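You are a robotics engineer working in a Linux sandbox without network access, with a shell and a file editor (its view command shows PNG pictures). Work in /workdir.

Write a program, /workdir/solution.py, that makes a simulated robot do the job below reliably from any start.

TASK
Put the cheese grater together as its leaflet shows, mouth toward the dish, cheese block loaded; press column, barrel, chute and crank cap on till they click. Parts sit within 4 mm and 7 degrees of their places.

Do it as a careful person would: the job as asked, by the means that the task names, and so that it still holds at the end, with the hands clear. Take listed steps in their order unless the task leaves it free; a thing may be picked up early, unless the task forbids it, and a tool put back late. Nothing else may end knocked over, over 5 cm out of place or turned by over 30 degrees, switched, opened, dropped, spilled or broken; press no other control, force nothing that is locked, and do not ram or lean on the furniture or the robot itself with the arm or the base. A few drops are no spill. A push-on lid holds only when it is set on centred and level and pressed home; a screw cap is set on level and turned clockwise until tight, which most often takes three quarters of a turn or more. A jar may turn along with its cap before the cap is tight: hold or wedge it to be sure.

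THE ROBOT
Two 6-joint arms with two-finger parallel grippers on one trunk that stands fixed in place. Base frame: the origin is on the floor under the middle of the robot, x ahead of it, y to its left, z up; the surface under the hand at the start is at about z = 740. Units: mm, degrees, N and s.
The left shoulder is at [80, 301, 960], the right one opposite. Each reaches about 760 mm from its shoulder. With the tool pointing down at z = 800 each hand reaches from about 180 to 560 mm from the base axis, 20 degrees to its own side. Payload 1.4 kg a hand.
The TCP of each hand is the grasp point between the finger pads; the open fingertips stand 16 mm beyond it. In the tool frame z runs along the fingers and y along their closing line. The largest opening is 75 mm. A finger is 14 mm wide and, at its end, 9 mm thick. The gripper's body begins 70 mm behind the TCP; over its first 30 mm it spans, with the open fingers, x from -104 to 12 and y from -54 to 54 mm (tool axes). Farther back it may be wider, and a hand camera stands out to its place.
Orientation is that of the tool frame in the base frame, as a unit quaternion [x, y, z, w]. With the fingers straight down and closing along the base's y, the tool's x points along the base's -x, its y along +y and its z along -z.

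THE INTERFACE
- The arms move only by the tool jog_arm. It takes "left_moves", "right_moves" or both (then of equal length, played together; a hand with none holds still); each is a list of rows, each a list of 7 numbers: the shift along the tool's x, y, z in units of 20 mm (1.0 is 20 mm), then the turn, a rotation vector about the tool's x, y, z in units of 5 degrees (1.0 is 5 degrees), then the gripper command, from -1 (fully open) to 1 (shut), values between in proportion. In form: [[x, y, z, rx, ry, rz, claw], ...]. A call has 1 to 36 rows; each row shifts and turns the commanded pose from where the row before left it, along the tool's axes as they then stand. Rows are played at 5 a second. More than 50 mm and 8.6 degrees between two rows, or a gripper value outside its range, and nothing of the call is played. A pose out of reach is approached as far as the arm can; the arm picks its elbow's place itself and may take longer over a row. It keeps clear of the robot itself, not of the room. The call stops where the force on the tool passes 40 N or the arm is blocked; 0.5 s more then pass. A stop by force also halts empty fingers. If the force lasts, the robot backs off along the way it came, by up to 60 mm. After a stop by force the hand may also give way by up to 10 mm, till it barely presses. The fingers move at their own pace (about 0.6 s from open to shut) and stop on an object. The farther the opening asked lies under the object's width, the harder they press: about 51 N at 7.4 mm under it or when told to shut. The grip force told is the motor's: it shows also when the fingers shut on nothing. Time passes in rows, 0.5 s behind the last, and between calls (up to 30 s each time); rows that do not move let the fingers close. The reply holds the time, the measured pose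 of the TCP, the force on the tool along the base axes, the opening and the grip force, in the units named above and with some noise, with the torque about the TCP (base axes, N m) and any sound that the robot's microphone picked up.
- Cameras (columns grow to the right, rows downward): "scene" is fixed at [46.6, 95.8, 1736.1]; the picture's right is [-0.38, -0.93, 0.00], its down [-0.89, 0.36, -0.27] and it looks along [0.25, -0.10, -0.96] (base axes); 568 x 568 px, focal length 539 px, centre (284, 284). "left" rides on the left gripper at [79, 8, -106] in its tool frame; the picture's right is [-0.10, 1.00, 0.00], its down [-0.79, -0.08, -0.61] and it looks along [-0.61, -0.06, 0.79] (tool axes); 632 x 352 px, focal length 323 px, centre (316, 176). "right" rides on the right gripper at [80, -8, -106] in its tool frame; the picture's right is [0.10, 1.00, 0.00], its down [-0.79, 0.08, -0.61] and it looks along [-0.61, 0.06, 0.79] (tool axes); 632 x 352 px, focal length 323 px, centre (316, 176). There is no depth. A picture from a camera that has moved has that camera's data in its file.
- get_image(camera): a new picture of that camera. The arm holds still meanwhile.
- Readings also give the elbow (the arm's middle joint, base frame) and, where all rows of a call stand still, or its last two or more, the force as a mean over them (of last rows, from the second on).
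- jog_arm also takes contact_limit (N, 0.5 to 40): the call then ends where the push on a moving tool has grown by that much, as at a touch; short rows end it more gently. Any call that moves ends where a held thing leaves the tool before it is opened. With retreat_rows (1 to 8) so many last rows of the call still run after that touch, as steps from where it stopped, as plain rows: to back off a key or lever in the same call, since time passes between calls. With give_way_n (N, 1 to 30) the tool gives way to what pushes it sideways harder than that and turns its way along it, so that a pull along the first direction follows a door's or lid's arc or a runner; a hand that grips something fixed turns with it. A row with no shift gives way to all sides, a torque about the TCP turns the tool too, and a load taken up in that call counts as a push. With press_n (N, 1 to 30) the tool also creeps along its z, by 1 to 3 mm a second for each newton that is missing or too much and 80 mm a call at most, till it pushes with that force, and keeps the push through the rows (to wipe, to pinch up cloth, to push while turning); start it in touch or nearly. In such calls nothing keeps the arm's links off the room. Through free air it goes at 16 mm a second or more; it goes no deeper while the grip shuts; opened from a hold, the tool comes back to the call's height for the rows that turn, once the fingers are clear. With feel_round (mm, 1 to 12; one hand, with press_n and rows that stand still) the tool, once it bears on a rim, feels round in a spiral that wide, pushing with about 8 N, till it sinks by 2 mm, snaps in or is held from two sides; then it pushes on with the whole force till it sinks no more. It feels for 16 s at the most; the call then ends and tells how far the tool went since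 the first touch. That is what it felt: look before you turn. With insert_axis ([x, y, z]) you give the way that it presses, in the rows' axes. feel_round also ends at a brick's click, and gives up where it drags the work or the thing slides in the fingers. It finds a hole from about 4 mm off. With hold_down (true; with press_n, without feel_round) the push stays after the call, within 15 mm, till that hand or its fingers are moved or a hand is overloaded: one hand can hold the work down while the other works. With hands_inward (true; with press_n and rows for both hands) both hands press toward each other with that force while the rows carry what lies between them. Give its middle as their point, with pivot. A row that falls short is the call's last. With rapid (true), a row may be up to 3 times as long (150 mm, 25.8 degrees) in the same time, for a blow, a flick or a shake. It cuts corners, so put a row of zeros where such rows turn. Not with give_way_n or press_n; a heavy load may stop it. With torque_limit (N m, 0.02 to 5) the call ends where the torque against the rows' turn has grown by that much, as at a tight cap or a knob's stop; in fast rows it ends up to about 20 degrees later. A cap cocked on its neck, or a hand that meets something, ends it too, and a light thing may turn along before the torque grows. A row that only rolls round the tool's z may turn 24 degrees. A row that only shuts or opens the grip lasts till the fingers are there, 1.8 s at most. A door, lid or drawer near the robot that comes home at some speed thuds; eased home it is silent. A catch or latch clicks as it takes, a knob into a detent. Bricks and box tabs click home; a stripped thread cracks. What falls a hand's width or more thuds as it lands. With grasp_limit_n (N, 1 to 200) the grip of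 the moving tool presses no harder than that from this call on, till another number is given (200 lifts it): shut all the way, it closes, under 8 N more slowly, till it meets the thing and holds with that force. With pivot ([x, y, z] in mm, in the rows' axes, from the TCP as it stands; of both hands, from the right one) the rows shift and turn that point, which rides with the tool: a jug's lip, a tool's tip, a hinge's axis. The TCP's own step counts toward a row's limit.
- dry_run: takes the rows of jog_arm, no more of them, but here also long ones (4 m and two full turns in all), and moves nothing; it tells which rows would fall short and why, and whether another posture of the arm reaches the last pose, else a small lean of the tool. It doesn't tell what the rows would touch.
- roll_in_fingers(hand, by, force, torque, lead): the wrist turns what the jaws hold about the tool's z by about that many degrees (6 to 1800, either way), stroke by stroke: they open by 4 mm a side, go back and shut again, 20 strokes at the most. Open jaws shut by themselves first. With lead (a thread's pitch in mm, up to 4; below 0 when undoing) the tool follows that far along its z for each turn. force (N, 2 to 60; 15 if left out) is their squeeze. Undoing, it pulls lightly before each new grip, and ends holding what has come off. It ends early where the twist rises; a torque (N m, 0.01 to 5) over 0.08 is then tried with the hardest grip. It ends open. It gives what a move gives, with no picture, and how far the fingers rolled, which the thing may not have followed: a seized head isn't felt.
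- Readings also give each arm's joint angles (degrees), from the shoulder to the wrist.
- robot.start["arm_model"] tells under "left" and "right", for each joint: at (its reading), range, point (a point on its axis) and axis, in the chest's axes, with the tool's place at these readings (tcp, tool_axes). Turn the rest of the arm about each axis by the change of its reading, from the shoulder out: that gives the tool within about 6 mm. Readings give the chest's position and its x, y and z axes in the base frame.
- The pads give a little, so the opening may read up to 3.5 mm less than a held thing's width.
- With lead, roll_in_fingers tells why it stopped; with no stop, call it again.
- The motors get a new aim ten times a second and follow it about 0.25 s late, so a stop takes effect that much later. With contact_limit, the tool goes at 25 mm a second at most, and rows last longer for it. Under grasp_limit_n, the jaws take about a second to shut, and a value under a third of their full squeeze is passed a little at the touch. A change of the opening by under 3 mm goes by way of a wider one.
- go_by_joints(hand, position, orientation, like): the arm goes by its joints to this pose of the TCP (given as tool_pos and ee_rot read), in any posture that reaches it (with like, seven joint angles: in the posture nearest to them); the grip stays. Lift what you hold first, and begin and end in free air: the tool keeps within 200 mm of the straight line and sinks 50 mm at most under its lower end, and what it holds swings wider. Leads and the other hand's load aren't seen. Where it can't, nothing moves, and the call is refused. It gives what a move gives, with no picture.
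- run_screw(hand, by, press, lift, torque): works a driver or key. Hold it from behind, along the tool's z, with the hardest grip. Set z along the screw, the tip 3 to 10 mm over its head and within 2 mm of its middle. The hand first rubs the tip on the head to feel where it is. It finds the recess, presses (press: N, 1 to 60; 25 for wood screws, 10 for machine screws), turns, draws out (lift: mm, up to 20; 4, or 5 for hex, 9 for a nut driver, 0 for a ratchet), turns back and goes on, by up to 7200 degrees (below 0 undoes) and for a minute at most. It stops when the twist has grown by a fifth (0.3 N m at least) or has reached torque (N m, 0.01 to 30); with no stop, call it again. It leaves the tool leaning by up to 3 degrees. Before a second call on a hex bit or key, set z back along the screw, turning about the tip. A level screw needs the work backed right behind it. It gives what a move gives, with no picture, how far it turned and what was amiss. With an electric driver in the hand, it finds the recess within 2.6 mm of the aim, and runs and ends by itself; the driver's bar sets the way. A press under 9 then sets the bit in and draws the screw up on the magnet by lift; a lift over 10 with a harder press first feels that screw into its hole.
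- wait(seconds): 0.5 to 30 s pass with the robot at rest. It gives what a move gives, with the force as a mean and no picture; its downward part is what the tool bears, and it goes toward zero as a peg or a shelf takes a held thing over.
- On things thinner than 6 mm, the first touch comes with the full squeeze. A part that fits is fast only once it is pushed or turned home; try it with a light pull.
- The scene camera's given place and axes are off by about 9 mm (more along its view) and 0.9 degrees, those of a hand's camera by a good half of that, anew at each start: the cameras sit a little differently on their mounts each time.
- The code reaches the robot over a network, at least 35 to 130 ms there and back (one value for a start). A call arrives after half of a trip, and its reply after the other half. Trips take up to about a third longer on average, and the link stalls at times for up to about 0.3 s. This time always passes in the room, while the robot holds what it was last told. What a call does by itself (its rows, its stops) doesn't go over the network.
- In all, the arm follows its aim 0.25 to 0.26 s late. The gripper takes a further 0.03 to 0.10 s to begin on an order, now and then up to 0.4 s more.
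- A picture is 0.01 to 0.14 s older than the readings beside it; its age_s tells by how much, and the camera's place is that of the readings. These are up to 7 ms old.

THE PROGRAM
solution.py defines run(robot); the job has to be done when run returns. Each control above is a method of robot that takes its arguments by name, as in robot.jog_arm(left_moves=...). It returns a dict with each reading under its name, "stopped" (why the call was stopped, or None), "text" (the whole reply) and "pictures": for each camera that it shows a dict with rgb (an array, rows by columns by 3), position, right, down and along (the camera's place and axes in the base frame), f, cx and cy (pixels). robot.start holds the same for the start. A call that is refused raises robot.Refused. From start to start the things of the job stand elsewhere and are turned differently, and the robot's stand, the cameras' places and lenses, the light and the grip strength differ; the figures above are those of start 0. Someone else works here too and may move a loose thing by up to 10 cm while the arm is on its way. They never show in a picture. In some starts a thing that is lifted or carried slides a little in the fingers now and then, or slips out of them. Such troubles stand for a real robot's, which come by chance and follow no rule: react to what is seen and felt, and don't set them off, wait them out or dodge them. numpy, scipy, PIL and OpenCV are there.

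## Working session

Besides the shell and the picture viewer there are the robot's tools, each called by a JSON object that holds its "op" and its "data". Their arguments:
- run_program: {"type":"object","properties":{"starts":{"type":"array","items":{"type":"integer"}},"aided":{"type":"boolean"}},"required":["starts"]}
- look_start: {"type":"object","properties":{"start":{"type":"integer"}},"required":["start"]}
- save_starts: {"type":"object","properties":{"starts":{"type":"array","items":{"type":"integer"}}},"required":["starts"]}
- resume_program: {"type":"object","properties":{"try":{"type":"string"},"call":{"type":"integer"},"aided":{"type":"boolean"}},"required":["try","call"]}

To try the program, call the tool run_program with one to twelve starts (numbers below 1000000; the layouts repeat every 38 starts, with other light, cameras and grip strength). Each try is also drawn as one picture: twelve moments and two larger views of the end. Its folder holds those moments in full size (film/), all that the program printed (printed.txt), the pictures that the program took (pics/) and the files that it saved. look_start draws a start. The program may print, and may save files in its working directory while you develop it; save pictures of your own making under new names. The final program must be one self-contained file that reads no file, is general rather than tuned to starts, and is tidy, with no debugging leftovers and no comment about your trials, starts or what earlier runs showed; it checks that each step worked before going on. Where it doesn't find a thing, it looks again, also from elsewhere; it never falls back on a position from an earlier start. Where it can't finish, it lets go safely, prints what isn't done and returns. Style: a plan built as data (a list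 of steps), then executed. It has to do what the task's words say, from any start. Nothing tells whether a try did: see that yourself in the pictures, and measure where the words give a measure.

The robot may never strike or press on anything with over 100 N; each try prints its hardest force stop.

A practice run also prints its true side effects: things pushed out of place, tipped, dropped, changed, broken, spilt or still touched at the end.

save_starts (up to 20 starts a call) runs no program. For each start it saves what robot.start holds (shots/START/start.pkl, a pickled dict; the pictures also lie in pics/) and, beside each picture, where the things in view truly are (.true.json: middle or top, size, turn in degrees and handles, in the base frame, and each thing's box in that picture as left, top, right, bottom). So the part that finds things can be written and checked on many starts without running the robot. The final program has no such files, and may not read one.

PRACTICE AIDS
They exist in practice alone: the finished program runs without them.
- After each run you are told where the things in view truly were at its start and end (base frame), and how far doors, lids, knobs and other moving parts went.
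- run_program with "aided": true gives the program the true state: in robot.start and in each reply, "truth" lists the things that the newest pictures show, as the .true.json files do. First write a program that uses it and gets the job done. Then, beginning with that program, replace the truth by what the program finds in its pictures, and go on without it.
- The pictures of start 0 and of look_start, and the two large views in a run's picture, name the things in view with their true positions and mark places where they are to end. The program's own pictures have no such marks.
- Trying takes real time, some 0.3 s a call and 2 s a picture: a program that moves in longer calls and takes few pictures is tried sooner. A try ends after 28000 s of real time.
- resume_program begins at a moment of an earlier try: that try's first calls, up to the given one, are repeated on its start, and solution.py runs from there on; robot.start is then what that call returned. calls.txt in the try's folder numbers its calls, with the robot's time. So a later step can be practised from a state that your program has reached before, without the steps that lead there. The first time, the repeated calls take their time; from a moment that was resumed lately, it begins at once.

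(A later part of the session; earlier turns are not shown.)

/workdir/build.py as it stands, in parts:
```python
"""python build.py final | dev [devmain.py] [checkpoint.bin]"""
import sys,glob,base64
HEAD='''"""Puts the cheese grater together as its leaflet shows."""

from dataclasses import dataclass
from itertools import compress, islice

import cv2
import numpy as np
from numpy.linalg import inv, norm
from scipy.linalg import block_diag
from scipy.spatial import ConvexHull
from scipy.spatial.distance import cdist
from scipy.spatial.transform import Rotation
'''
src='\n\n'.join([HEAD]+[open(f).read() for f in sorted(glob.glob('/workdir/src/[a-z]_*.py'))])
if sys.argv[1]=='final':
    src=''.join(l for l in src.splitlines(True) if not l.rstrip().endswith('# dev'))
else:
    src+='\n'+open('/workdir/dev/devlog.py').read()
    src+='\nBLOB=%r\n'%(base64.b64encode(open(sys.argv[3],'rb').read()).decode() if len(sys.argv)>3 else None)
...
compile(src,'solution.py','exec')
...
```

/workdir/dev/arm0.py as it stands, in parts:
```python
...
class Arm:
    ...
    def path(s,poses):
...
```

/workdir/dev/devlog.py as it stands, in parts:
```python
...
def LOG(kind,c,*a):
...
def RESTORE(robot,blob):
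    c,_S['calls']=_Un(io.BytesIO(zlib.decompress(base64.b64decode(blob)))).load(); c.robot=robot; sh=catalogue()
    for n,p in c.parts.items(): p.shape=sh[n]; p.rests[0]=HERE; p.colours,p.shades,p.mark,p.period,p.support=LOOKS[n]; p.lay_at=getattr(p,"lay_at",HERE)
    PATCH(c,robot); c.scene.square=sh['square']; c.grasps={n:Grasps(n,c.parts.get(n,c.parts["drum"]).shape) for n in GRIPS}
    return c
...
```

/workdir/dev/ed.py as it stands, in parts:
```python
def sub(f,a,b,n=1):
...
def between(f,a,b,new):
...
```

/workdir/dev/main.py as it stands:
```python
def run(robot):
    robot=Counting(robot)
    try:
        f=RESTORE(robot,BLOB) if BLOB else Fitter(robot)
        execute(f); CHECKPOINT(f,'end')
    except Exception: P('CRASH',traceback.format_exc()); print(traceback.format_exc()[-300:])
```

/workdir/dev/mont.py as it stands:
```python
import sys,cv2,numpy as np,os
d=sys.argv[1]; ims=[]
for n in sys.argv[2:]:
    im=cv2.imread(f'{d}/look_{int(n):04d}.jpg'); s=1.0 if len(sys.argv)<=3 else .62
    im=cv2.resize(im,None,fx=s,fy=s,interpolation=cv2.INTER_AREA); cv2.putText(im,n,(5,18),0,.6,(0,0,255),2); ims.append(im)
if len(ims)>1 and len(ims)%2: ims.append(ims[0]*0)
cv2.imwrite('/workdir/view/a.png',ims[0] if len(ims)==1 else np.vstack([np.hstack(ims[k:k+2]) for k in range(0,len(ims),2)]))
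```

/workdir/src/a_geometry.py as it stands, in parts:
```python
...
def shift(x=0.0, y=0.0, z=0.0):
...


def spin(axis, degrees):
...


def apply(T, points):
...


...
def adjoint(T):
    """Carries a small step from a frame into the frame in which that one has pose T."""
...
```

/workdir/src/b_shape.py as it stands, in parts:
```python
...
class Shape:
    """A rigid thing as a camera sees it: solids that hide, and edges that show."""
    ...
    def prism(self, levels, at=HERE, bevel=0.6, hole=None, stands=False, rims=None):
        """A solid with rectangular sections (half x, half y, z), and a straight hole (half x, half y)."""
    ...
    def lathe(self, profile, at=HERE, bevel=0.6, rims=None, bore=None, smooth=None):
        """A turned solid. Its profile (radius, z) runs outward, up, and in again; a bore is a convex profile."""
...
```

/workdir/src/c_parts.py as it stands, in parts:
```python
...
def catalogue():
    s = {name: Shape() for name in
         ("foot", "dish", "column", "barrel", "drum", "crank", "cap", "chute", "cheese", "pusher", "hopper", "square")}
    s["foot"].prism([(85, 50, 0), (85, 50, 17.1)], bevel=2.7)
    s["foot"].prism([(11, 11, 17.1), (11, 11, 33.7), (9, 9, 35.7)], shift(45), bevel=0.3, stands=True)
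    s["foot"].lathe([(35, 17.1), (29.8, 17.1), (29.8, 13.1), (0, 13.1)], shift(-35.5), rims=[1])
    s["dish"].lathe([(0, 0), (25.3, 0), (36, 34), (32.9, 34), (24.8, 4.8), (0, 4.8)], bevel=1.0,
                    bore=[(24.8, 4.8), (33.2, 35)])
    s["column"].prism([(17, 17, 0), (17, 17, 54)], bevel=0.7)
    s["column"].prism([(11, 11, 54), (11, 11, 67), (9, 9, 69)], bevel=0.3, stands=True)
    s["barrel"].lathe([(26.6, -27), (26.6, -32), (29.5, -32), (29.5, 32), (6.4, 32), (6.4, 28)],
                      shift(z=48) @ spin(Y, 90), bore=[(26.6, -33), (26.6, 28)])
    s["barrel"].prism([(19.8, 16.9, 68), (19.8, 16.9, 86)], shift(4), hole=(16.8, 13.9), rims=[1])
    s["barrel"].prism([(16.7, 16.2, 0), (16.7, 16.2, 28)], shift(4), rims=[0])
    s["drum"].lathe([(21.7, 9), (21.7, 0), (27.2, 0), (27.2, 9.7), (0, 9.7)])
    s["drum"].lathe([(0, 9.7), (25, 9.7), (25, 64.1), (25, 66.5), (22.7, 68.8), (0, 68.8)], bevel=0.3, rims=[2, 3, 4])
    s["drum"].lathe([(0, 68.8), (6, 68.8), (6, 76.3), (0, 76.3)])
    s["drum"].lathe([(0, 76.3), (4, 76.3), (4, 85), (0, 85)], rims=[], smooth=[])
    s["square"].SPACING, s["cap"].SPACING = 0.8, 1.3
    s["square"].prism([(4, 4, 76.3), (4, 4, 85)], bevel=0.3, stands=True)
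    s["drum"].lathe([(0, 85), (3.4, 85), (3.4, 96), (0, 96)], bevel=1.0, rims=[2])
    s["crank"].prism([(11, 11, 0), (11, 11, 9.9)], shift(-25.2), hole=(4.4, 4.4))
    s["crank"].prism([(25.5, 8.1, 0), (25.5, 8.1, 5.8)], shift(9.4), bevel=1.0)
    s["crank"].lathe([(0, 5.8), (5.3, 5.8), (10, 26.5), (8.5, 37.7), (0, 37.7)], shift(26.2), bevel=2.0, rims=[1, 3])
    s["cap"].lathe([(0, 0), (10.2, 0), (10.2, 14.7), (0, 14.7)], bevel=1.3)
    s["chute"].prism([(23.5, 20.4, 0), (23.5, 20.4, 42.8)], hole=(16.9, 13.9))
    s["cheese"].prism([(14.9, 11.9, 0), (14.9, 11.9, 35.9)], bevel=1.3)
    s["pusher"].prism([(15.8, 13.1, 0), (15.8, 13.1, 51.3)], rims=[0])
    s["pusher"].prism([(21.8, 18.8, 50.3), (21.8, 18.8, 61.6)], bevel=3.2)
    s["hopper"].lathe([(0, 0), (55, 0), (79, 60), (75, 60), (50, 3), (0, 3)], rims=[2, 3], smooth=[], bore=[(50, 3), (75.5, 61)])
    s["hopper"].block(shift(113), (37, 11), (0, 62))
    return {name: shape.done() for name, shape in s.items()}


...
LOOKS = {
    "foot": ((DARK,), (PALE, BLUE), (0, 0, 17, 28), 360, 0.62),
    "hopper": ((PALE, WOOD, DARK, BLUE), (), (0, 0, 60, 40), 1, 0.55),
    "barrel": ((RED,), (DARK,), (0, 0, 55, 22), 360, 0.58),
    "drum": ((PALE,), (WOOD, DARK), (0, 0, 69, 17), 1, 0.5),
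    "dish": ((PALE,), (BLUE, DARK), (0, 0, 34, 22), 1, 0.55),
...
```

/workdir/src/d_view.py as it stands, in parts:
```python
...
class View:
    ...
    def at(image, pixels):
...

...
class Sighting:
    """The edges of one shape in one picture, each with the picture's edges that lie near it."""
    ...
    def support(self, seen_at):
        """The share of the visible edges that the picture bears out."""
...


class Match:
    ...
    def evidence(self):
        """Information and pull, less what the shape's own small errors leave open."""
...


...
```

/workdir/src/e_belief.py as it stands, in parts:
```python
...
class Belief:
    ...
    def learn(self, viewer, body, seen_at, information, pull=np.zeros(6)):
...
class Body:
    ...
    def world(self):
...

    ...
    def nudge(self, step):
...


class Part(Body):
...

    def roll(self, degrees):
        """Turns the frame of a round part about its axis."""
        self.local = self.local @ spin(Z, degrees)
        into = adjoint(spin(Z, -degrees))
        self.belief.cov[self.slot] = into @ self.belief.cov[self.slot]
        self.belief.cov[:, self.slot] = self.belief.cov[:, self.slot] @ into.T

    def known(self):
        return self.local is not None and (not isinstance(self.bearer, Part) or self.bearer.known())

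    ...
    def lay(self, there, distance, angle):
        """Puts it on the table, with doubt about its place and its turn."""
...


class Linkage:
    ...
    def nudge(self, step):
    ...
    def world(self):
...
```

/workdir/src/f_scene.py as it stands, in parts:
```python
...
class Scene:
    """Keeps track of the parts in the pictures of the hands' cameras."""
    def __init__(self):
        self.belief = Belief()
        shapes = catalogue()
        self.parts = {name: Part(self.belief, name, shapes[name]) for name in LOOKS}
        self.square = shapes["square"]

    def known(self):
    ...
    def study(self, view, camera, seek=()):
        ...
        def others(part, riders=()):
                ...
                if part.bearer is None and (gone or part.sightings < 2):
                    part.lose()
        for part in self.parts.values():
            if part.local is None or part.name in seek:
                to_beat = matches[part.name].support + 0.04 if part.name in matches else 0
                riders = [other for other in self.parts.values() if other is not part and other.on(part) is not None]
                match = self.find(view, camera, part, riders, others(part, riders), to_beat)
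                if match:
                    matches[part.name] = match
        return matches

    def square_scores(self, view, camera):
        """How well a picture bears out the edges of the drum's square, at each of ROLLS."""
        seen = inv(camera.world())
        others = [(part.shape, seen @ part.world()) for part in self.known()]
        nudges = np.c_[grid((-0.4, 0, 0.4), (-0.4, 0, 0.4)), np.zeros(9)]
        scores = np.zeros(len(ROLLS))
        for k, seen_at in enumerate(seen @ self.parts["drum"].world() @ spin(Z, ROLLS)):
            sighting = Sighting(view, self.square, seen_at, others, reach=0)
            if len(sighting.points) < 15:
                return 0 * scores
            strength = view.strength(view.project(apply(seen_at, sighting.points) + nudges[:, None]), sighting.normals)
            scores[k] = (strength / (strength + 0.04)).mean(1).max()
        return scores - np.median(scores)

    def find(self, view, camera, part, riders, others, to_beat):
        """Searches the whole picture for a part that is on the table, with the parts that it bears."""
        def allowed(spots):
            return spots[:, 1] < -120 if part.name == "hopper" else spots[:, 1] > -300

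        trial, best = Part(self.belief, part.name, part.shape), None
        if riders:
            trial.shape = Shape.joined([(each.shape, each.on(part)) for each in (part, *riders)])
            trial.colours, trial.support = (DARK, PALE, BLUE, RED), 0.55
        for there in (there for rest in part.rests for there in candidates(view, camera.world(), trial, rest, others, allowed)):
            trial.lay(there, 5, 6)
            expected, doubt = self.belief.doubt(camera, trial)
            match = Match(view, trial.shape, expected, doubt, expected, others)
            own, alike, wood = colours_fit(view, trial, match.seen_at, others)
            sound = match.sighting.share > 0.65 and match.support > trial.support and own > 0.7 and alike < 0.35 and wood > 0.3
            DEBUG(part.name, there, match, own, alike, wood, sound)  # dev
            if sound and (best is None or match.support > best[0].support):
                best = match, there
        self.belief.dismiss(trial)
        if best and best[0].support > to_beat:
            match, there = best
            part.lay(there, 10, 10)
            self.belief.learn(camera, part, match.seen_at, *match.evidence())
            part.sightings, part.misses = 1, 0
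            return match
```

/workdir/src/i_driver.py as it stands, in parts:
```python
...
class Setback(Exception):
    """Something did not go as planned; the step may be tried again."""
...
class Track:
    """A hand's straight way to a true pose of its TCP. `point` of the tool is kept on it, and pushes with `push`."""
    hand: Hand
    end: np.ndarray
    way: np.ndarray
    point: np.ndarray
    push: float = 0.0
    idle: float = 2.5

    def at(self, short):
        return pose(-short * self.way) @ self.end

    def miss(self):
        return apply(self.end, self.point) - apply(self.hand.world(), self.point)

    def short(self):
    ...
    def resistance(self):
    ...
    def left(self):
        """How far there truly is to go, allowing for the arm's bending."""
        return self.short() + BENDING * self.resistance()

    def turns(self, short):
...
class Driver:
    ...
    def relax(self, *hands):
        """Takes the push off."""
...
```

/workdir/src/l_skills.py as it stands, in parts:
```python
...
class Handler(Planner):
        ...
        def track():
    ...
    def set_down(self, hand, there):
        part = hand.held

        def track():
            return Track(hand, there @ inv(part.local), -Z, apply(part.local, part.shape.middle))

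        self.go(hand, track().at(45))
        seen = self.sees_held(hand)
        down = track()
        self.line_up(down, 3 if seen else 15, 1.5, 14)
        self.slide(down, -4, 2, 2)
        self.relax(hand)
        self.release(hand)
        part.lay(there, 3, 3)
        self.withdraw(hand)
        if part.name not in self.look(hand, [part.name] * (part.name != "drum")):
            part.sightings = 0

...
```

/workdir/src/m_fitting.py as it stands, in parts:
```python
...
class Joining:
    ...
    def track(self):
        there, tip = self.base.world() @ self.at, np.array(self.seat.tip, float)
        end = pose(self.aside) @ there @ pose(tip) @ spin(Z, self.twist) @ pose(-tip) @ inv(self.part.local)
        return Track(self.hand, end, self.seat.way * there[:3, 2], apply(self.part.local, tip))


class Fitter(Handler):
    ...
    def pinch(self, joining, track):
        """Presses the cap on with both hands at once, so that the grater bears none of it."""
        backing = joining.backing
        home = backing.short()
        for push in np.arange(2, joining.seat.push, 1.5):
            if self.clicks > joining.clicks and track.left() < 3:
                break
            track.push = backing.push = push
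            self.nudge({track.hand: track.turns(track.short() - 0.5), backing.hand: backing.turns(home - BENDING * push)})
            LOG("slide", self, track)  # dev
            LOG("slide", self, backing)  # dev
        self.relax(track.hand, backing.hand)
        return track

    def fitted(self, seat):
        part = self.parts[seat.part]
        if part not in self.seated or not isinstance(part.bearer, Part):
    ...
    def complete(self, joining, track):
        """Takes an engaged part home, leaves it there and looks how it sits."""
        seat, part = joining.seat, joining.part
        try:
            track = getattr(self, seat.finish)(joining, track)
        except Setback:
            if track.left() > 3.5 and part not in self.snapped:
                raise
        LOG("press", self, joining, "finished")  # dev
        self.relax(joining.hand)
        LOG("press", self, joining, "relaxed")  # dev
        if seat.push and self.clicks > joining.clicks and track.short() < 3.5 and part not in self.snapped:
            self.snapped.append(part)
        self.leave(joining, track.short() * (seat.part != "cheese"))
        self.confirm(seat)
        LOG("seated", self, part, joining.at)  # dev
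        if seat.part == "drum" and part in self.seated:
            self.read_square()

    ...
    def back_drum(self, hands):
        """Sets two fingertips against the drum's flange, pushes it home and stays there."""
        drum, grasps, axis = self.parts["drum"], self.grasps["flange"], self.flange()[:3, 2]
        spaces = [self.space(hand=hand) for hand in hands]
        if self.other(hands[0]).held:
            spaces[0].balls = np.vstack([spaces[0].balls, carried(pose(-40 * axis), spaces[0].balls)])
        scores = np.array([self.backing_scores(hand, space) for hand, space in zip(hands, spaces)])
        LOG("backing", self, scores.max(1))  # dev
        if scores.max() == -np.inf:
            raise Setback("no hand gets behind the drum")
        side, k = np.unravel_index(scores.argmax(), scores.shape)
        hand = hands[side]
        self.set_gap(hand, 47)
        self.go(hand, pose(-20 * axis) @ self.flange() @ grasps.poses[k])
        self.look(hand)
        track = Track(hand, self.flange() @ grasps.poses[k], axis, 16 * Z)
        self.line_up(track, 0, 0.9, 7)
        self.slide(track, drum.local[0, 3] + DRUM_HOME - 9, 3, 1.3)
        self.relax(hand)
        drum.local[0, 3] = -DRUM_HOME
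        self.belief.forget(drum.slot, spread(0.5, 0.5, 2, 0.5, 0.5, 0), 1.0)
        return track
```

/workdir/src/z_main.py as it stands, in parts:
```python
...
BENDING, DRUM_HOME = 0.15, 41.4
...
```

View /workdir/view/a.png

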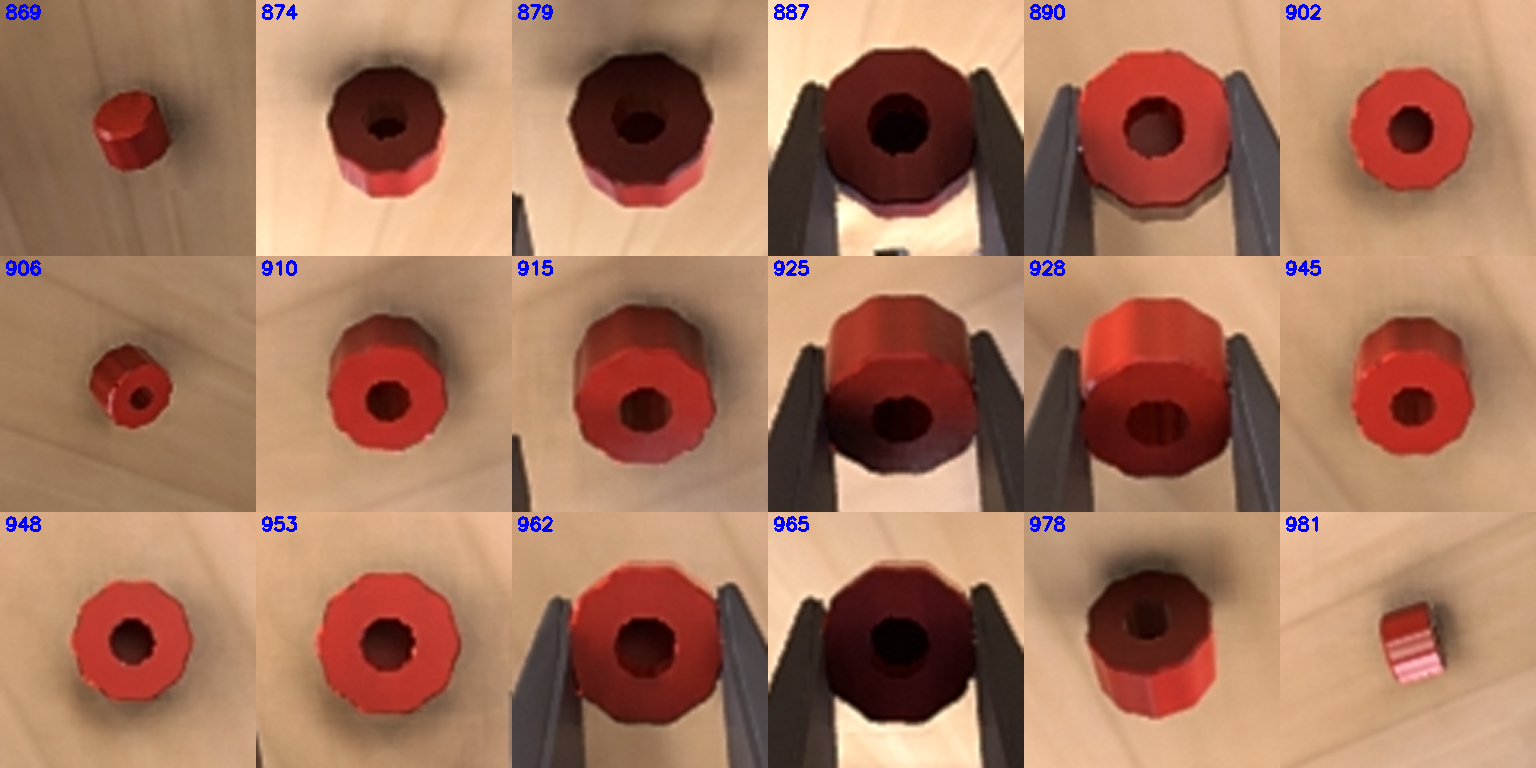

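```bash
cd /workdir; sed -n '/^\[2203 /,/^\[2335 /p' runs/022_start76/log.txt | grep -v " jog \|  step" | cut -c1-175 | awk 'NR>8' | head -90
```

```text
[2225 3273s]    held [  -4.8   -0.    17.7 -170.3   -0.1  -57.9]
[2229 3280s] LOOK l barrel:0.52/276/3 hopper:0.79/225/5 pusher:0.76/200/0 cap:0.80/55/2 | miss [] lost []
[2229 3280s] backing [22.6]
[2233 3288s] LOOK l hopper:0.84/140/0 chute:0.90/122/0 foot:0.95/100/3 barrel:0.74/111/10 pusher:0.82/202/2 column:0.65/73/1 drum:0.45/123/2 cheese:0.74/55/0 dish:0.66/115/3 |
[2237 3293s]   slide l short -1.8 left -1.8 push 0.0 res -2.1 side [-0.2 -0.   0.9] F [ 3.2 -2.  -0.4] lag [ 0.1 -0.2  0.1 -0.4  0.3  0.1]
[2238 3294s]   slide l short -2.4 left -2.4 push 0.0 res 1.3 side [-1.  -0.  -0.1] F [ 0.7  1.4 -2.3] lag [-0.  -0.2 -0.1 -0.4  0.2  0.5]
[2239 3295s]   slide l short -3.9 left -3.8 push 1.0 res 3.3 side [-0.6 -0.   0.9] F [-2.5  3.3 -0.6] lag [ 0.2 -0.3  0.1 -1.  -0.8  0.3]
[2240 3296s]   slide l short -4.3 left -4.3 push 0.0 res -1.0 side [ 0.3 -0.   1.1] F [ 3.  -1.   1.2] lag [ 0.2 -0.2  0.1 -0.8 -0.9  0.3]
[2241 3297s]   slide l short -5.5 left -5.5 push 1.0 res 2.4 side [-0.4  0.  -0.5] F [-2.1  2.4 -2.1] lag [ 0.1 -0.3  0.  -1.3 -0.9  0.3]
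[2242 3298s]   slide l short -5.1 left -5.1 push 0.0 res 2.6 side [ 0.6 -0.   1.5] F [1.1 2.6 3.5] lag [ 0.2  0.2 -0.1 -0.7 -0.7  0.3]
[2243 3299s]   slide l short -6.0 left -5.9 push 1.0 res 3.5 side [ 0.3 -0.   0.9] F [ 0.   3.5 -2.6] lag [ 0.1 -0.2 -0.2 -0.9 -1.   0. ]
[2244 3300s]   slide l short -5.7 left -5.5 push 0.0 res 4.3 side [ 0.1 -0.   1.5] F [-3.6  4.2  1.2] lag [ 0.1 -0.1  0.  -1.2 -0.8  0. ]
[2245 3302s]   slide l short -5.7 left -5.7 push 1.0 res 1.3 side [ 0.7 -0.   1.4] F [4.2 1.4 0.3] lag [ 0.2 -0.2 -0.1 -1.  -0.9  0. ]
[2246 3302s]   slide l short -6.0 left -6.0 push 1.0 res 2.8 side [ 0.3 -0.   0.6] F [-1.3  2.8 -1.8] lag [ 0.2 -0.3  0.1 -1.5 -0.8  0. ]
[2252 3308s] LOOK r foot:0.81/161/1 dish:0.73/111/1 crank:0.69/133/15 column:0.85/65/0 barrel:0.71/87/2 cap:0.89/29/0 | miss [] lost []
[2252 3308s] MOVED drum 2233 [256.0, 5.0, 860.0] -128.0 -> 2252 [255.0, -7.0, 861.0] 167.0 tilt 91
[2252 3308s] MOVED crank 2233 [256.0, -50.0, 836.0] -132.0 -> 2252 [257.0, -59.0, 833.0] 106.0 tilt 96
[2252 3308s]    held [  -5.4   -0.1   19.2 -170.8   -0.1  -55.9]
[2254 3311s] PRESS lined cap left 12.4 [ 0.3  0.2 12.4  0.4  0.4 -0.3] F [-0.6  0.4  0.8] clicks 2 0
[2255 3312s]   slide r short 11.3 left 11.3 push 0.0 res -0.2 side [0.1 0.  0.4] F [-2.6  0.1  0. ] lag [ 0.4  0.1 -0.3  0.8  0.1  0.3]
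[2256 3313s]   slide r short 9.4 left 9.4 push 0.0 res 0.4 side [ 0.2  0.  -1.8] F [ 2.1 -0.3 -2.4] lag [ 0.2 -0.1  0.1  0.1  1.   0.4]
[2257 3314s]   slide r short 7.7 left 7.7 push 0.0 res 0.0 side [1.1 0.  0.5] F [0.4 0.  1.5] lag [ 0.3 -0.1  0.  -0.6  1.3  0.7]
[2258 3315s]   slide r short 7.2 left 7.4 push 0.0 res 3.3 side [ 0.6  0.  -0.1] F [-2.6 -3.4 -0.2] lag [ 0.3 -0.2 -0.1 -0.7  0.9  0.2]
[2259 3316s]   slide r short 6.8 left 7.0 push 1.5 res 3.6 side [0.6 0.  0.3] F [-1.9 -3.7  0.6] lag [ 0.4 -0.3 -0.3 -1.1  0.5  0. ]
[2260 3318s]   slide r short 5.9 left 6.1 push 2.0 res 3.7 side [ 0.  0. -0.] F [-2.7 -3.8 -1.1] lag [ 0.4 -0.2 -0.1 -1.3 -0.7  0.1]
[2261 3319s]   slide r short 6.0 left 6.0 push 1.0 res 1.9 side [0.  0.  1.6] F [-3.2 -2.   0.5] lag [ 0.4 -0.1 -0.  -1.4 -0.8  0.6]
[2262 3320s]   slide r short 5.5 left 5.5 push 2.0 res 2.2 side [0.1 0.  1.5] F [ 4.9 -2.1 -0.9] lag [ 0.4 -0.5  0.3 -1.5  0.1  0.4]
[2263 3321s]   slide r short 5.4 left 5.5 push 2.0 res 3.0 side [0.8 0.  1.1] F [ 2.1 -2.9 -1.8] lag [ 0.3 -0.5  0.2 -1.6 -1.   0.4]
[2263 3321s] PRESS touched cap left 5.5 [ 1.1 -0.8  5.4  0.4 -0.2 -0.5] F [ 2.1 -2.9 -1.8] clicks 2 0
[2264 3322s]   slide r short 4.3 left 4.5 push 2.0 res 3.7 side [0.5 0.  1.2] F [-2.8 -3.8 -0.3] lag [ 0.3  0.1 -0.1 -0.9 -1.   0.2]
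[2265 3323s]   slide r short 4.1 left 4.3 push 1.0 res 3.8 side [-0.1 -0.   1. ] F [-3.  -3.9 -0.7] lag [ 0.4 -0.1 -0.  -1.3 -0.8  0.5]
[2266 3324s]   slide r short 3.6 left 3.6 push 2.0 res 2.4 side [1.3 0.  0.6] F [ 4.1 -2.3 -0.8] lag [ 0.3 -0.1 -0.  -1.4 -1.   0.1]
[2267 3325s]   slide r short 3.2 left 3.4 push 2.0 res 4.4 side [1.6 0.  2. ] F [-2.7 -4.5  0.8] lag [ 0.4  0.  -0.2 -1.7 -1.   0. ]
[2267 3325s] PRESS engaged cap left 3.4 [ 3.1 -2.4  3.2  0.3 -0.3 -1.1] F [-2.7 -4.5  0.8] clicks 2 0
[2268 3326s]   slide r short 3.8 left 3.8 push 2.0 res 1.9 side [-0.4 -0.   0.5] F [-1.4 -1.9 -2. ] lag [ 0.4 -0.4  0.2 -1.2 -0.8 -0.5]
[2268 3326s]   slide l short -1.4 left -1.4 push 2.0 res 0.9 side [-0.6 -0.   1.6] F [ 2.3  0.9 -0.1] lag [-0.1 -0.5  0.1 -1.1 -1.6 -1.1]
[2269 3327s]   slide r short 3.8 left 3.8 push 3.5 res 1.3 side [0.8 0.  0.9] F [ 1.8 -1.3 -0.8] lag [ 0.2 -0.3 -0.2 -1.3 -1.4 -0.6]
[2269 3327s]   slide l short -3.1 left -3.1 push 3.5 res 1.8 side [-0.4 -0.   0.1] F [ 2.   1.9 -1.7] lag [-0.  -0.3 -0.2 -1.6 -1.8 -0.8]
[2270 3328s]   slide r short 3.4 left 3.9 push 5.0 res 5.5 side [0.  0.  0.3] F [-2.1 -5.6 -1.5] lag [ 0.3 -0.4  0.  -2.  -1.6 -0.5]
[2270 3328s]   slide l short -3.2 left -2.9 push 5.0 res 4.9 side [-1.4 -0.  -0.2] F [-4.1  4.8 -1.1] lag [ 0.  -0.3 -0.2 -2.1 -2.1 -0.8]
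[2271 3329s]   slide r short 3.6 left 4.0 push 6.5 res 5.7 side [-0.2 -0.   0.2] F [-2.8 -5.8  0.3] lag [ 0.5 -0.4 -0.2 -2.3 -2.  -0.5]
[2271 3329s]   slide l short -3.7 left -3.2 push 6.5 res 5.9 side [-0.9 -0.  -0.6] F [ 0.6  6.  -2.4] lag [ 0.1 -0.4 -0.1 -2.6 -2.4 -0.7]
[2272 3330s]   slide r short 3.3 left 3.9 push 8.0 res 6.1 side [0.2 0.  0.2] F [ 1.1 -6.1  0. ] lag [ 0.4 -0.2 -0.3 -2.5 -2.4 -0.5]
[2272 3330s]   slide l short -3.7 left -3.2 push 8.0 res 5.9 side [-1.1 -0.  -0.4] F [-2.   5.9  0. ] lag [ 0.2 -0.2 -0.2 -3.  -2.7 -0.7]
[2273 3331s]   slide r short 3.2 left 3.8 push 9.5 res 6.5 side [ 0.2  0.  -0.3] F [ 2.7 -6.4 -2.1] lag [ 0.5 -0.2 -0.3 -3.1 -2.7 -0.5]
[2273 3331s]   slide l short -4.5 left -3.3 push 9.5 res 10.7 side [-0.6  0.  -0.9] F [-2.7 10.7 -1.1] lag [ 0.2 -0.4 -0.1 -3.8 -3.  -0.6]
[2274 3332s]   slide r short 3.4 left 4.5 push 11.0 res 9.3 side [-0.  -0.  -0.4] F [-3.9 -9.4 -2.5] lag [ 0.5 -0.3 -0.1 -3.7 -3.1 -0.3]
[2274 3332s]   slide l short -4.8 left -4.1 push 11.0 res 7.4 side [-0.2  0.  -1.2] F [ 3.   7.5 -1. ] lag [ 0.3 -0.2 -0.3 -4.1 -3.3 -0.6]
[2275 3333s]   slide r short 4.0 left 4.8 push 12.5 res 8.1 side [1.5 0.  0.9] F [ 2.9 -8.  -0.6] lag [ 0.6 -0.4 -0.1 -3.8 -3.3 -0.3]
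[2275 3333s]   slide l short -5.5 left -4.5 push 12.5 res 9.5 side [-0.3  0.  -1.4] F [-1.7  9.5 -1. ] lag [ 0.1 -0.4 -0.2 -4.7 -3.6 -0.7]
[2276 3334s]   slide r short 3.9 left 5.1 push 14.0 res 10.5 side [0.9 0.  0.5] F [ -0.6 -10.5  -1.8] lag [ 0.6 -0.2 -0.6 -3.9 -3.8 -0.4]
[2276 3334s]   slide l short -5.9 left -4.8 push 14.0 res 10.1 side [-0.5  0.  -1.6] F [-2.3 10.1  0.1] lag [ 0.3 -0.3 -0.3 -5.1 -3.9 -0.5]
[2277 3335s]   slide r short 4.4 left 5.8 push 15.5 res 12.2 side [0.4 0.  0.7] F [ -3.8 -12.3  -0.7] lag [ 0.7 -0.4 -0.5 -4.1 -4.1 -0.4]
[2277 3335s]   slide l short -7.0 left -5.6 push 15.5 res 12.7 side [-0.7  0.  -2.3] F [-1.8 12.7 -0.2] lag [ 0.2 -0.3 -0.4 -5.5 -4.3 -0.7]
[2278 3336s]   slide r short 4.3 left 5.6 push 17.0 res 11.3 side [0.3 0.  0.3] F [ -4.3 -11.4  -2.1] lag [ 0.6 -0.4 -0.4 -4.7 -4.5 -0.4]
[2278 3336s]   slide l short -7.0 left -5.5 push 17.0 res 13.2 side [-0.8  0.  -2.4] F [-0.8 13.2  0. ] lag [ 0.4 -0.3 -0.3 -6.  -4.7 -0.5]
[2279 3337s]   slide r short 3.8 left 5.0 push 18.5 res 10.6 side [ 0.7  0.  -0.2] F [ -0.5 -10.6  -2.4] lag [ 0.8 -0.4 -0.4 -5.  -4.8 -0.5]
[2279 3337s]   slide l short -6.5 left -5.3 push 18.5 res 11.3 side [-1.3 -0.  -1.5] F [-3.7 11.2  0.5] lag [ 0.5 -0.5 -0.5 -6.3 -4.8 -0.6]
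[2280 3338s]   slide r short 3.5 left 5.2 push 20.0 res 13.6 side [ 0.8  0.  -0.4] F [ -0.9 -13.6  -2.2] lag [ 0.7 -0.3 -0.5 -5.6 -5.2 -0.5]
[2280 3338s]   slide l short -6.9 left -5.1 push 20.0 res 15.4 side [-1.3  0.  -1.7] F [-4.1 15.4 -1.9] lag [ 0.5 -0.6 -0.3 -6.9 -5.3 -0.5]
[2281 3340s]   slide r short 3.3 left 5.4 push 21.5 res 16.6 side [ 1.1  0.  -0.2] F [ -2.2 -16.7   0.2] lag [ 1.  -0.6 -0.3 -6.1 -5.  -0.5]
[2281 3340s]   slide l short -7.2 left -5.4 push 21.5 res 15.2 side [-1.  0. -2.] F [-3.2 15.2 -2.5] lag [ 0.6 -0.4 -0.6 -7.3 -5.6 -0.5]
[2282 3341s]   slide r short 3.3 left 5.2 push 23.0 res 15.2 side [1.3 0.  0. ] F [  0.5 -15.2  -0.9] lag [ 0.9 -0.3 -0.7 -6.2 -6.  -0.5]
[2282 3341s]   slide l short -7.4 left -5.2 push 23.0 res 17.6 side [-0.9  0.  -2.2] F [-2.1 17.6 -0.7] lag [ 0.6 -0.4 -0.6 -7.9 -5.9 -0.6]
[2285 3344s] PRESS finished cap left 6.3 [ 3.  -0.3  6.3  0.4 -0.8 -0.7] F [ 2.3 -0.6 -1.6] clicks 2 0
[2285 3344s] PRESS relaxed cap left 6.3 [ 3.  -0.3  6.3  0.4 -0.8 -0.7] F [ 2.3 -0.6 -1.6] clicks 2 0
[2293 3353s] LOOK r foot:0.79/133/1 dish:0.73/141/1 barrel:0.82/170/5 crank:0.80/133/4 column:0.83/67/1 | miss ['cap'] lost [] drum(s0.18 n131 u9 c1.00 v0.48) cap(s0.46 n69 u4
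[2297 3362s] LOOK r barrel:0.73/259/2 foot:0.78/299/2 dish:0.80/104/1 column:0.88/99/2 crank:0.69/168/6 chute:0.93/38/0 | miss ['cap'] lost [] cap(s0.28 n93 u7 c0.05 v1.00)
[2300 3367s] LOOK r foot:0.87/289/0 drum:0.49/90/4 column:0.79/54/1 chute:0.81/204/0 crank:0.70/152/7 dish:0.70/91/2 barrel:0.84/159/1 pusher:0.86/188/0 cheese:0.75/49/0 | mis
[2303 3372s] LOOK r dish:0.76/50/1 barrel:0.84/225/2 column:0.84/104/1 foot:0.88/219/3 crank:0.80/172/2 chute:0.94/116/2 | miss ['cap'] lost [] cap(s0.45 n92 u2 c1.00 v1.00)
[2306 3377s] LOOK r hopper:0.85/327/5 barrel:0.78/216/1 dish:0.78/41/0 column:0.86/103/1 foot:0.89/210/2 chute:0.88/237/1 crank:0.75/195/0 pusher:0.78/183/1 cheese:0.78/117/1 
[2309 3382s] LOOK r pusher:0.82/172/1 | miss [] lost ['cap']
[2312 3387s] LOOK r  | miss [] lost ['cap']
[2315 3391s] LOOK r foot:0.94/97/0 barrel:0.77/321/1 dish:0.72/39/2 column:0.65/17/0 pusher:0.83/191/1 crank:0.75/84/1 | miss [] lost ['cap'] drum(s0.36 n140 u2 c1.00 v0.40)
[2319 3399s] LOOK l foot:0.83/56/1 dish:0.77/27/2 | miss [] lost ['cap']
[2322 3405s] LOOK l  | miss [] lost ['cap']
[2325 3411s] LOOK l pusher:0.82/175/1 | miss [] lost ['cap']
[2328 3416s] LOOK l foot:0.86/129/1 column:0.64/93/3 chute:0.84/132/1 hopper:0.72/182/1 barrel:0.70/103/1 drum:0.45/104/1 dish:0.70/143/5 pusher:0.77/117/3 cheese:0.88/89/0 | 
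[2331 3421s] LOOK l dish:0.71/291/1 drum:0.62/160/0 foot:0.83/397/2 column:0.79/116/1 hopper:0.78/242/2 barrel:0.80/326/1 | miss [] lost ['cap']
[2331 3421s] SEATED cap False False [0.  0.  6.3 0.  0.  0. ] truth@2331 [302.0, -212.0, 750.0] yaw -127.0 tilt 86 z [736.0, 764.0] | truth@2331 [256.0, -7.0, 861.0] yaw 160.0
[2331 3421s] STEP put the cap in its place
[2333 3423s] LOOK l dish:0.67/291/1 drum:0.62/159/0 foot:0.84/397/2 column:0.77/116/0 hopper:0.79/242/0 barrel:0.80/325/0 | miss [] lost []
```

```bash
cd /workdir; ls runs/022_start76/ | grep look_22 | tr '\n' ' '; rm -f view/a.png; python dev/mont.py runs/022_start76 2213 2229 2252 2293 2>&1 | tail -1
```

```text
look_2203.jpg look_2206.jpg look_2211.jpg look_2222.jpg look_2225.jpg look_2229.jpg look_2233.jpg look_2252.jpg look_2293.jpg look_2297.jpg 
```

```bash
cd /workdir; rm -f view/a.png; python dev/mont.py runs/022_start76 2211 2229 2252 2293 2>&1 | tail -1
```

```text
(no output)
```

View /workdir/view/a.png

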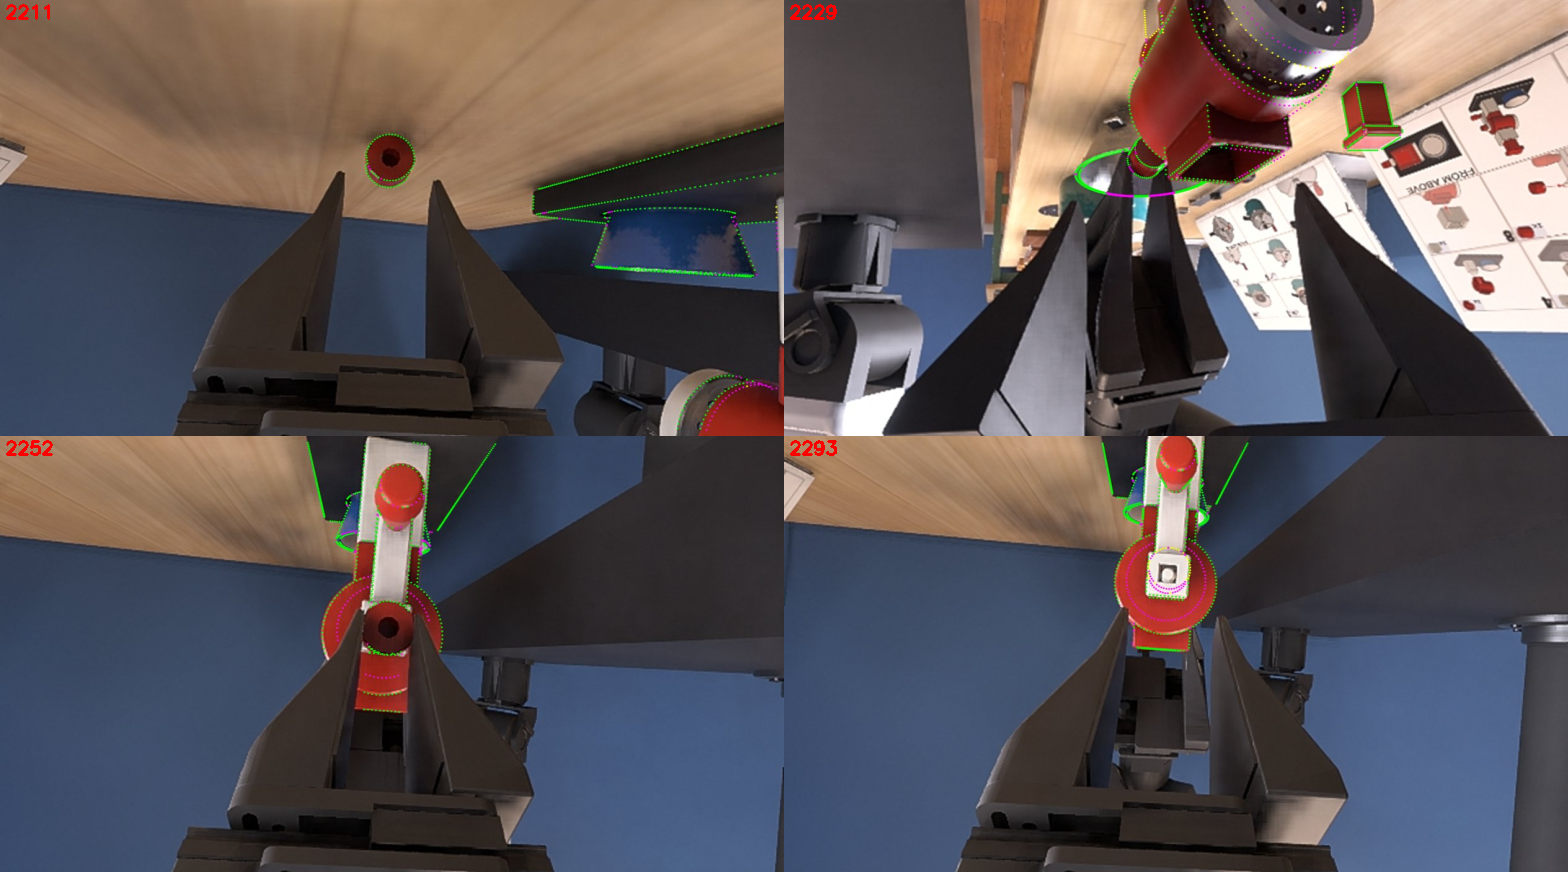

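```bash
cd /workdir; cp -r src /tmp/src_022
cat > /tmp/e1.py <<'E'
import sys; sys.path.insert(0,'/workdir/dev')
from ed import *
sub('c_parts','''    s = {name: Shape() for name in
         ("foot", "dish", "column", "barrel", "drum", "crank", "cap", "chute", "cheese", "pusher", "hopper", "square")}
''','''    s = {name: Shape() for name in (*LOOKS, "square", "cap socket", "chute socket")}
    s["square"].SPACING, s["cap socket"].SPACING, s["cap"].SPACING = 0.8, 0.8, 1.3
''')
sub('c_parts','''    s["square"].SPACING, s["cap"].SPACING = 0.8, 1.3
''','')
sub('c_parts','''    s["chute"].prism([(23.5, 20.4, 0), (23.5, 20.4, 42.8)], hole=(16.9, 13.9))
''','''    s["cap socket"].lathe([(3.8, 3), (3.8, 0), (10.2, 0), (10.2, 3)], bevel=0.2, rims=[1], smooth=[])
    s["chute"].prism([(23.5, 20.4, 0), (23.5, 20.4, 42.8)], hole=(16.9, 13.9))
    s["chute socket"].prism([(23.5, 20.4, -3), (23.5, 20.4, 0)], spin(X, 180), bevel=0.2, hole=(20.1, 17.2), rims=[])
''')
between('e_belief','    def roll(self, degrees):','    def known(self):','''    def reframe(self, change):
        """Gives it another frame, in which it looks much the same."""
        self.local, into = self.local @ change, adjoint(inv(change))
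        self.belief.cov[self.slot] = into @ self.belief.cov[self.slot]
        self.belief.cov[:, self.slot] = self.belief.cov[:, self.slot] @ into.T

    def roll(self, degrees):
        self.reframe(spin(Z, degrees))

    def turn_over(self):
        over = shift(z=2 * self.shape.middle[2]) @ spin(X, 180)
        self.reframe(over)
        self.lay_at = self.lay_at @ over

''')
sub('f_scene','''        shapes = catalogue()
        self.parts = {name: Part(self.belief, name, shapes[name]) for name in LOOKS}
        self.square = shapes["square"]
''','''        self.shapes = catalogue()
        self.parts = {name: Part(self.belief, name, self.shapes[name]) for name in LOOKS}
''')
sub('f_scene','Sighting(view, self.square, seen_at','Sighting(view, self.shapes["square"], seen_at')
sub('f_scene','''                    matches[part.name] = match
        return matches
''','''                    matches[part.name] = match
            if part.name in matches and self.may_be_over(part):
                self.check_end(view, part, matches[part.name].seen_at, inv(camera.world()), others(part))
        return matches

    def may_be_over(self, part):
        return part.name + " socket" in self.shapes and part.bearer is None and len(part.rests) > 1

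    def check_end(self, view, part, seen_at, seen, others):
        """Turns a part over in the belief if the end that the camera sees has a socket and should not, or the other way."""
        if apply(inv(seen_at), 0 * Z)[2] > 0:
            seen_at = seen_at @ shift(z=2 * part.shape.middle[2]) @ spin(X, 180)
        sighting = Sighting(view, self.shapes[part.name + " socket"], seen_at, others, reach=3)
        if sighting.share > 0.7 and seen_at[:3, 2] @ seen_at[:3, 3] > 0.0022 * np.sum(seen_at[:3, 3] ** 2):
            expected = (seen @ part.world())[:3, 2] @ seen_at[:3, 2] > 0
            LOG("end", self, part.name, round(sighting.support(seen_at), 2), expected)  # dev
            if sighting.support(seen_at) < 0.2 if expected else sighting.support(seen_at) > 0.45:
                part.turn_over()
''')
sub('f_scene','''            match, there = best
            part.lay(there, 10, 10)
            self.belief.learn(camera, part, match.seen_at, *match.evidence())
''','''            match, there = best
            reverse = there[:3, 2] @ part.lay_at[:3, 2] < -0.3
            part.lay(there, 10, 10)
            self.belief.learn(camera, part, match.seen_at, *match.evidence())
            if reverse and self.may_be_over(part):
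                part.turn_over()
''')
sub('i_driver','''`point` of the tool is kept on it, and pushes with `push`."""''','''`point` of the tool is kept on it, and pushes with `push`.

    `backing` is the track of another hand that holds against the push."""''')
sub('i_driver','''    push: float = 0.0
''','''    backing: "Track" = None
    push: float = 0.0
''')
sub('i_driver','''        """How far there truly is to go, allowing for the arm's bending."""
        return self.short() + BENDING * self.resistance()
''','''        """How far there truly is to go, allowing for the arm's bending and for what the backing has yielded."""
        return self.short() + BENDING * self.resistance() + (max(self.backing.left(), 0) if self.backing else 0)
''')
sub('m_fitting','apply(self.part.local, tip))','apply(self.part.local, tip), self.backing)')
sub('m_fitting','''        backing = joining.backing
        home = backing.short()
        for push in np.arange(2, joining.seat.push, 1.5):
            if self.clicks > joining.clicks and track.left() < 3:
                break
            track.push = backing.push = push
            self.nudge({track.hand: track.turns(track.short() - 0.5), backing.hand: backing.turns(home - BENDING * push)})
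''','''        backing = joining.backing
        for push in np.arange(2, joining.seat.push, 1.5):
            if self.clicks > joining.clicks and track.left() < 3:
                break
            track.push = backing.push = push
            self.nudge({track.hand: track.turns(track.short() - 0.5), backing.hand: backing.turns(-BENDING * push)})
''')
sub('m_fitting','''        self.relax(track.hand, backing.hand)
        return track
''','''        self.relax(track.hand, backing.hand)
        if self.clicks == joining.clicks:
            raise Setback("the cap did not click")
        return track
''')
sub('m_fitting','''            if track.left() > 3.5 and part not in self.snapped:
                raise
''','''            if (self.clicks == joining.clicks if seat.part == "cap" else track.left() > 3.5) and part not in self.snapped:
                raise
''')
sub('m_fitting','''pushes it home and stays there."""''','''pushes it home and keeps a light push on it."""''')
sub('m_fitting','''        self.relax(hand)
        drum.local[0, 3] = -DRUM_HOME
''','''        track.end = track.at(track.left())
        drum.local[0, 3] = -DRUM_HOME
''')
E
cat dev/ed.py; python /tmp/e1.py; sed -i "s/PATCH(c,robot); c.scene.square=sh\['square'\]/PATCH(c,robot); c.scene.shapes=sh/" dev/devlog.py; python build.py dev; grep -n "scene.square\b" dev/*.py | head
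```

```text
def sub(f,a,b,n=1):
    f='/workdir/'+f; s=open(f).read(); assert s.count(a)==n,(f,a,s.count(a))
    open(f,'w').write(s.replace(a,b))
def between(f,a,b,new):
    f='/workdir/'+f; s=open(f).read(); assert s.count(a)==1,(f,a,s.count(a)); i=s.index(a); j=s.index(b,i+1) if b else len(s)
    open(f,'w').write(s[:i]+new+s[j:])
2428 linesTraceback (most recent call last):
  File "/tmp/e1.py", line 3, in <module>
    sub('c_parts','''    s = {name: Shape() for name in
    ~~~^^^^^^^^^^^^^^^^^^^^^^^^^^^^^^^^^^^^^^^^^^^^^^^^
             ("foot", "dish", "column", "barrel", "drum", "crank", "cap", "chute", "cheese", "pusher", "hopper", "square")}
             ^^^^^^^^^^^^^^^^^^^^^^^^^^^^^^^^^^^^^^^^^^^^^^^^^^^^^^^^^^^^^^^^^^^^^^^^^^^^^^^^^^^^^^^^^^^^^^^^^^^^^^^^^^^^^^
    ''','''    s = {name: Shape() for name in (*LOOKS, "square", "cap socket", "chute socket")}
    ^^^^^^^^^^^^^^^^^^^^^^^^^^^^^^^^^^^^^^^^^^^^^^^^^^^^^^^^^^^^^^^^^^^^^^^^^^^^^^^^^^^^^^^^^^^
        s["square"].SPACING, s["cap socket"].SPACING, s["cap"].SPACING = 0.8, 0.8, 1.3
        ^^^^^^^^^^^^^^^^^^^^^^^^^^^^^^^^^^^^^^^^^^^^^^^^^^^^^^^^^^^^^^^^^^^^^^^^^^^^^^
    ''')
    ^^^^
  File "/workdir/dev/ed.py", line 2, in sub
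    f='/workdir/'+f; s=open(f).read(); assert s.count(a)==n,(f,a,s.count(a))
                       ~~~~^^^
FileNotFoundError: [Errno 2] No such file or directory: '/workdir/c_parts'
```

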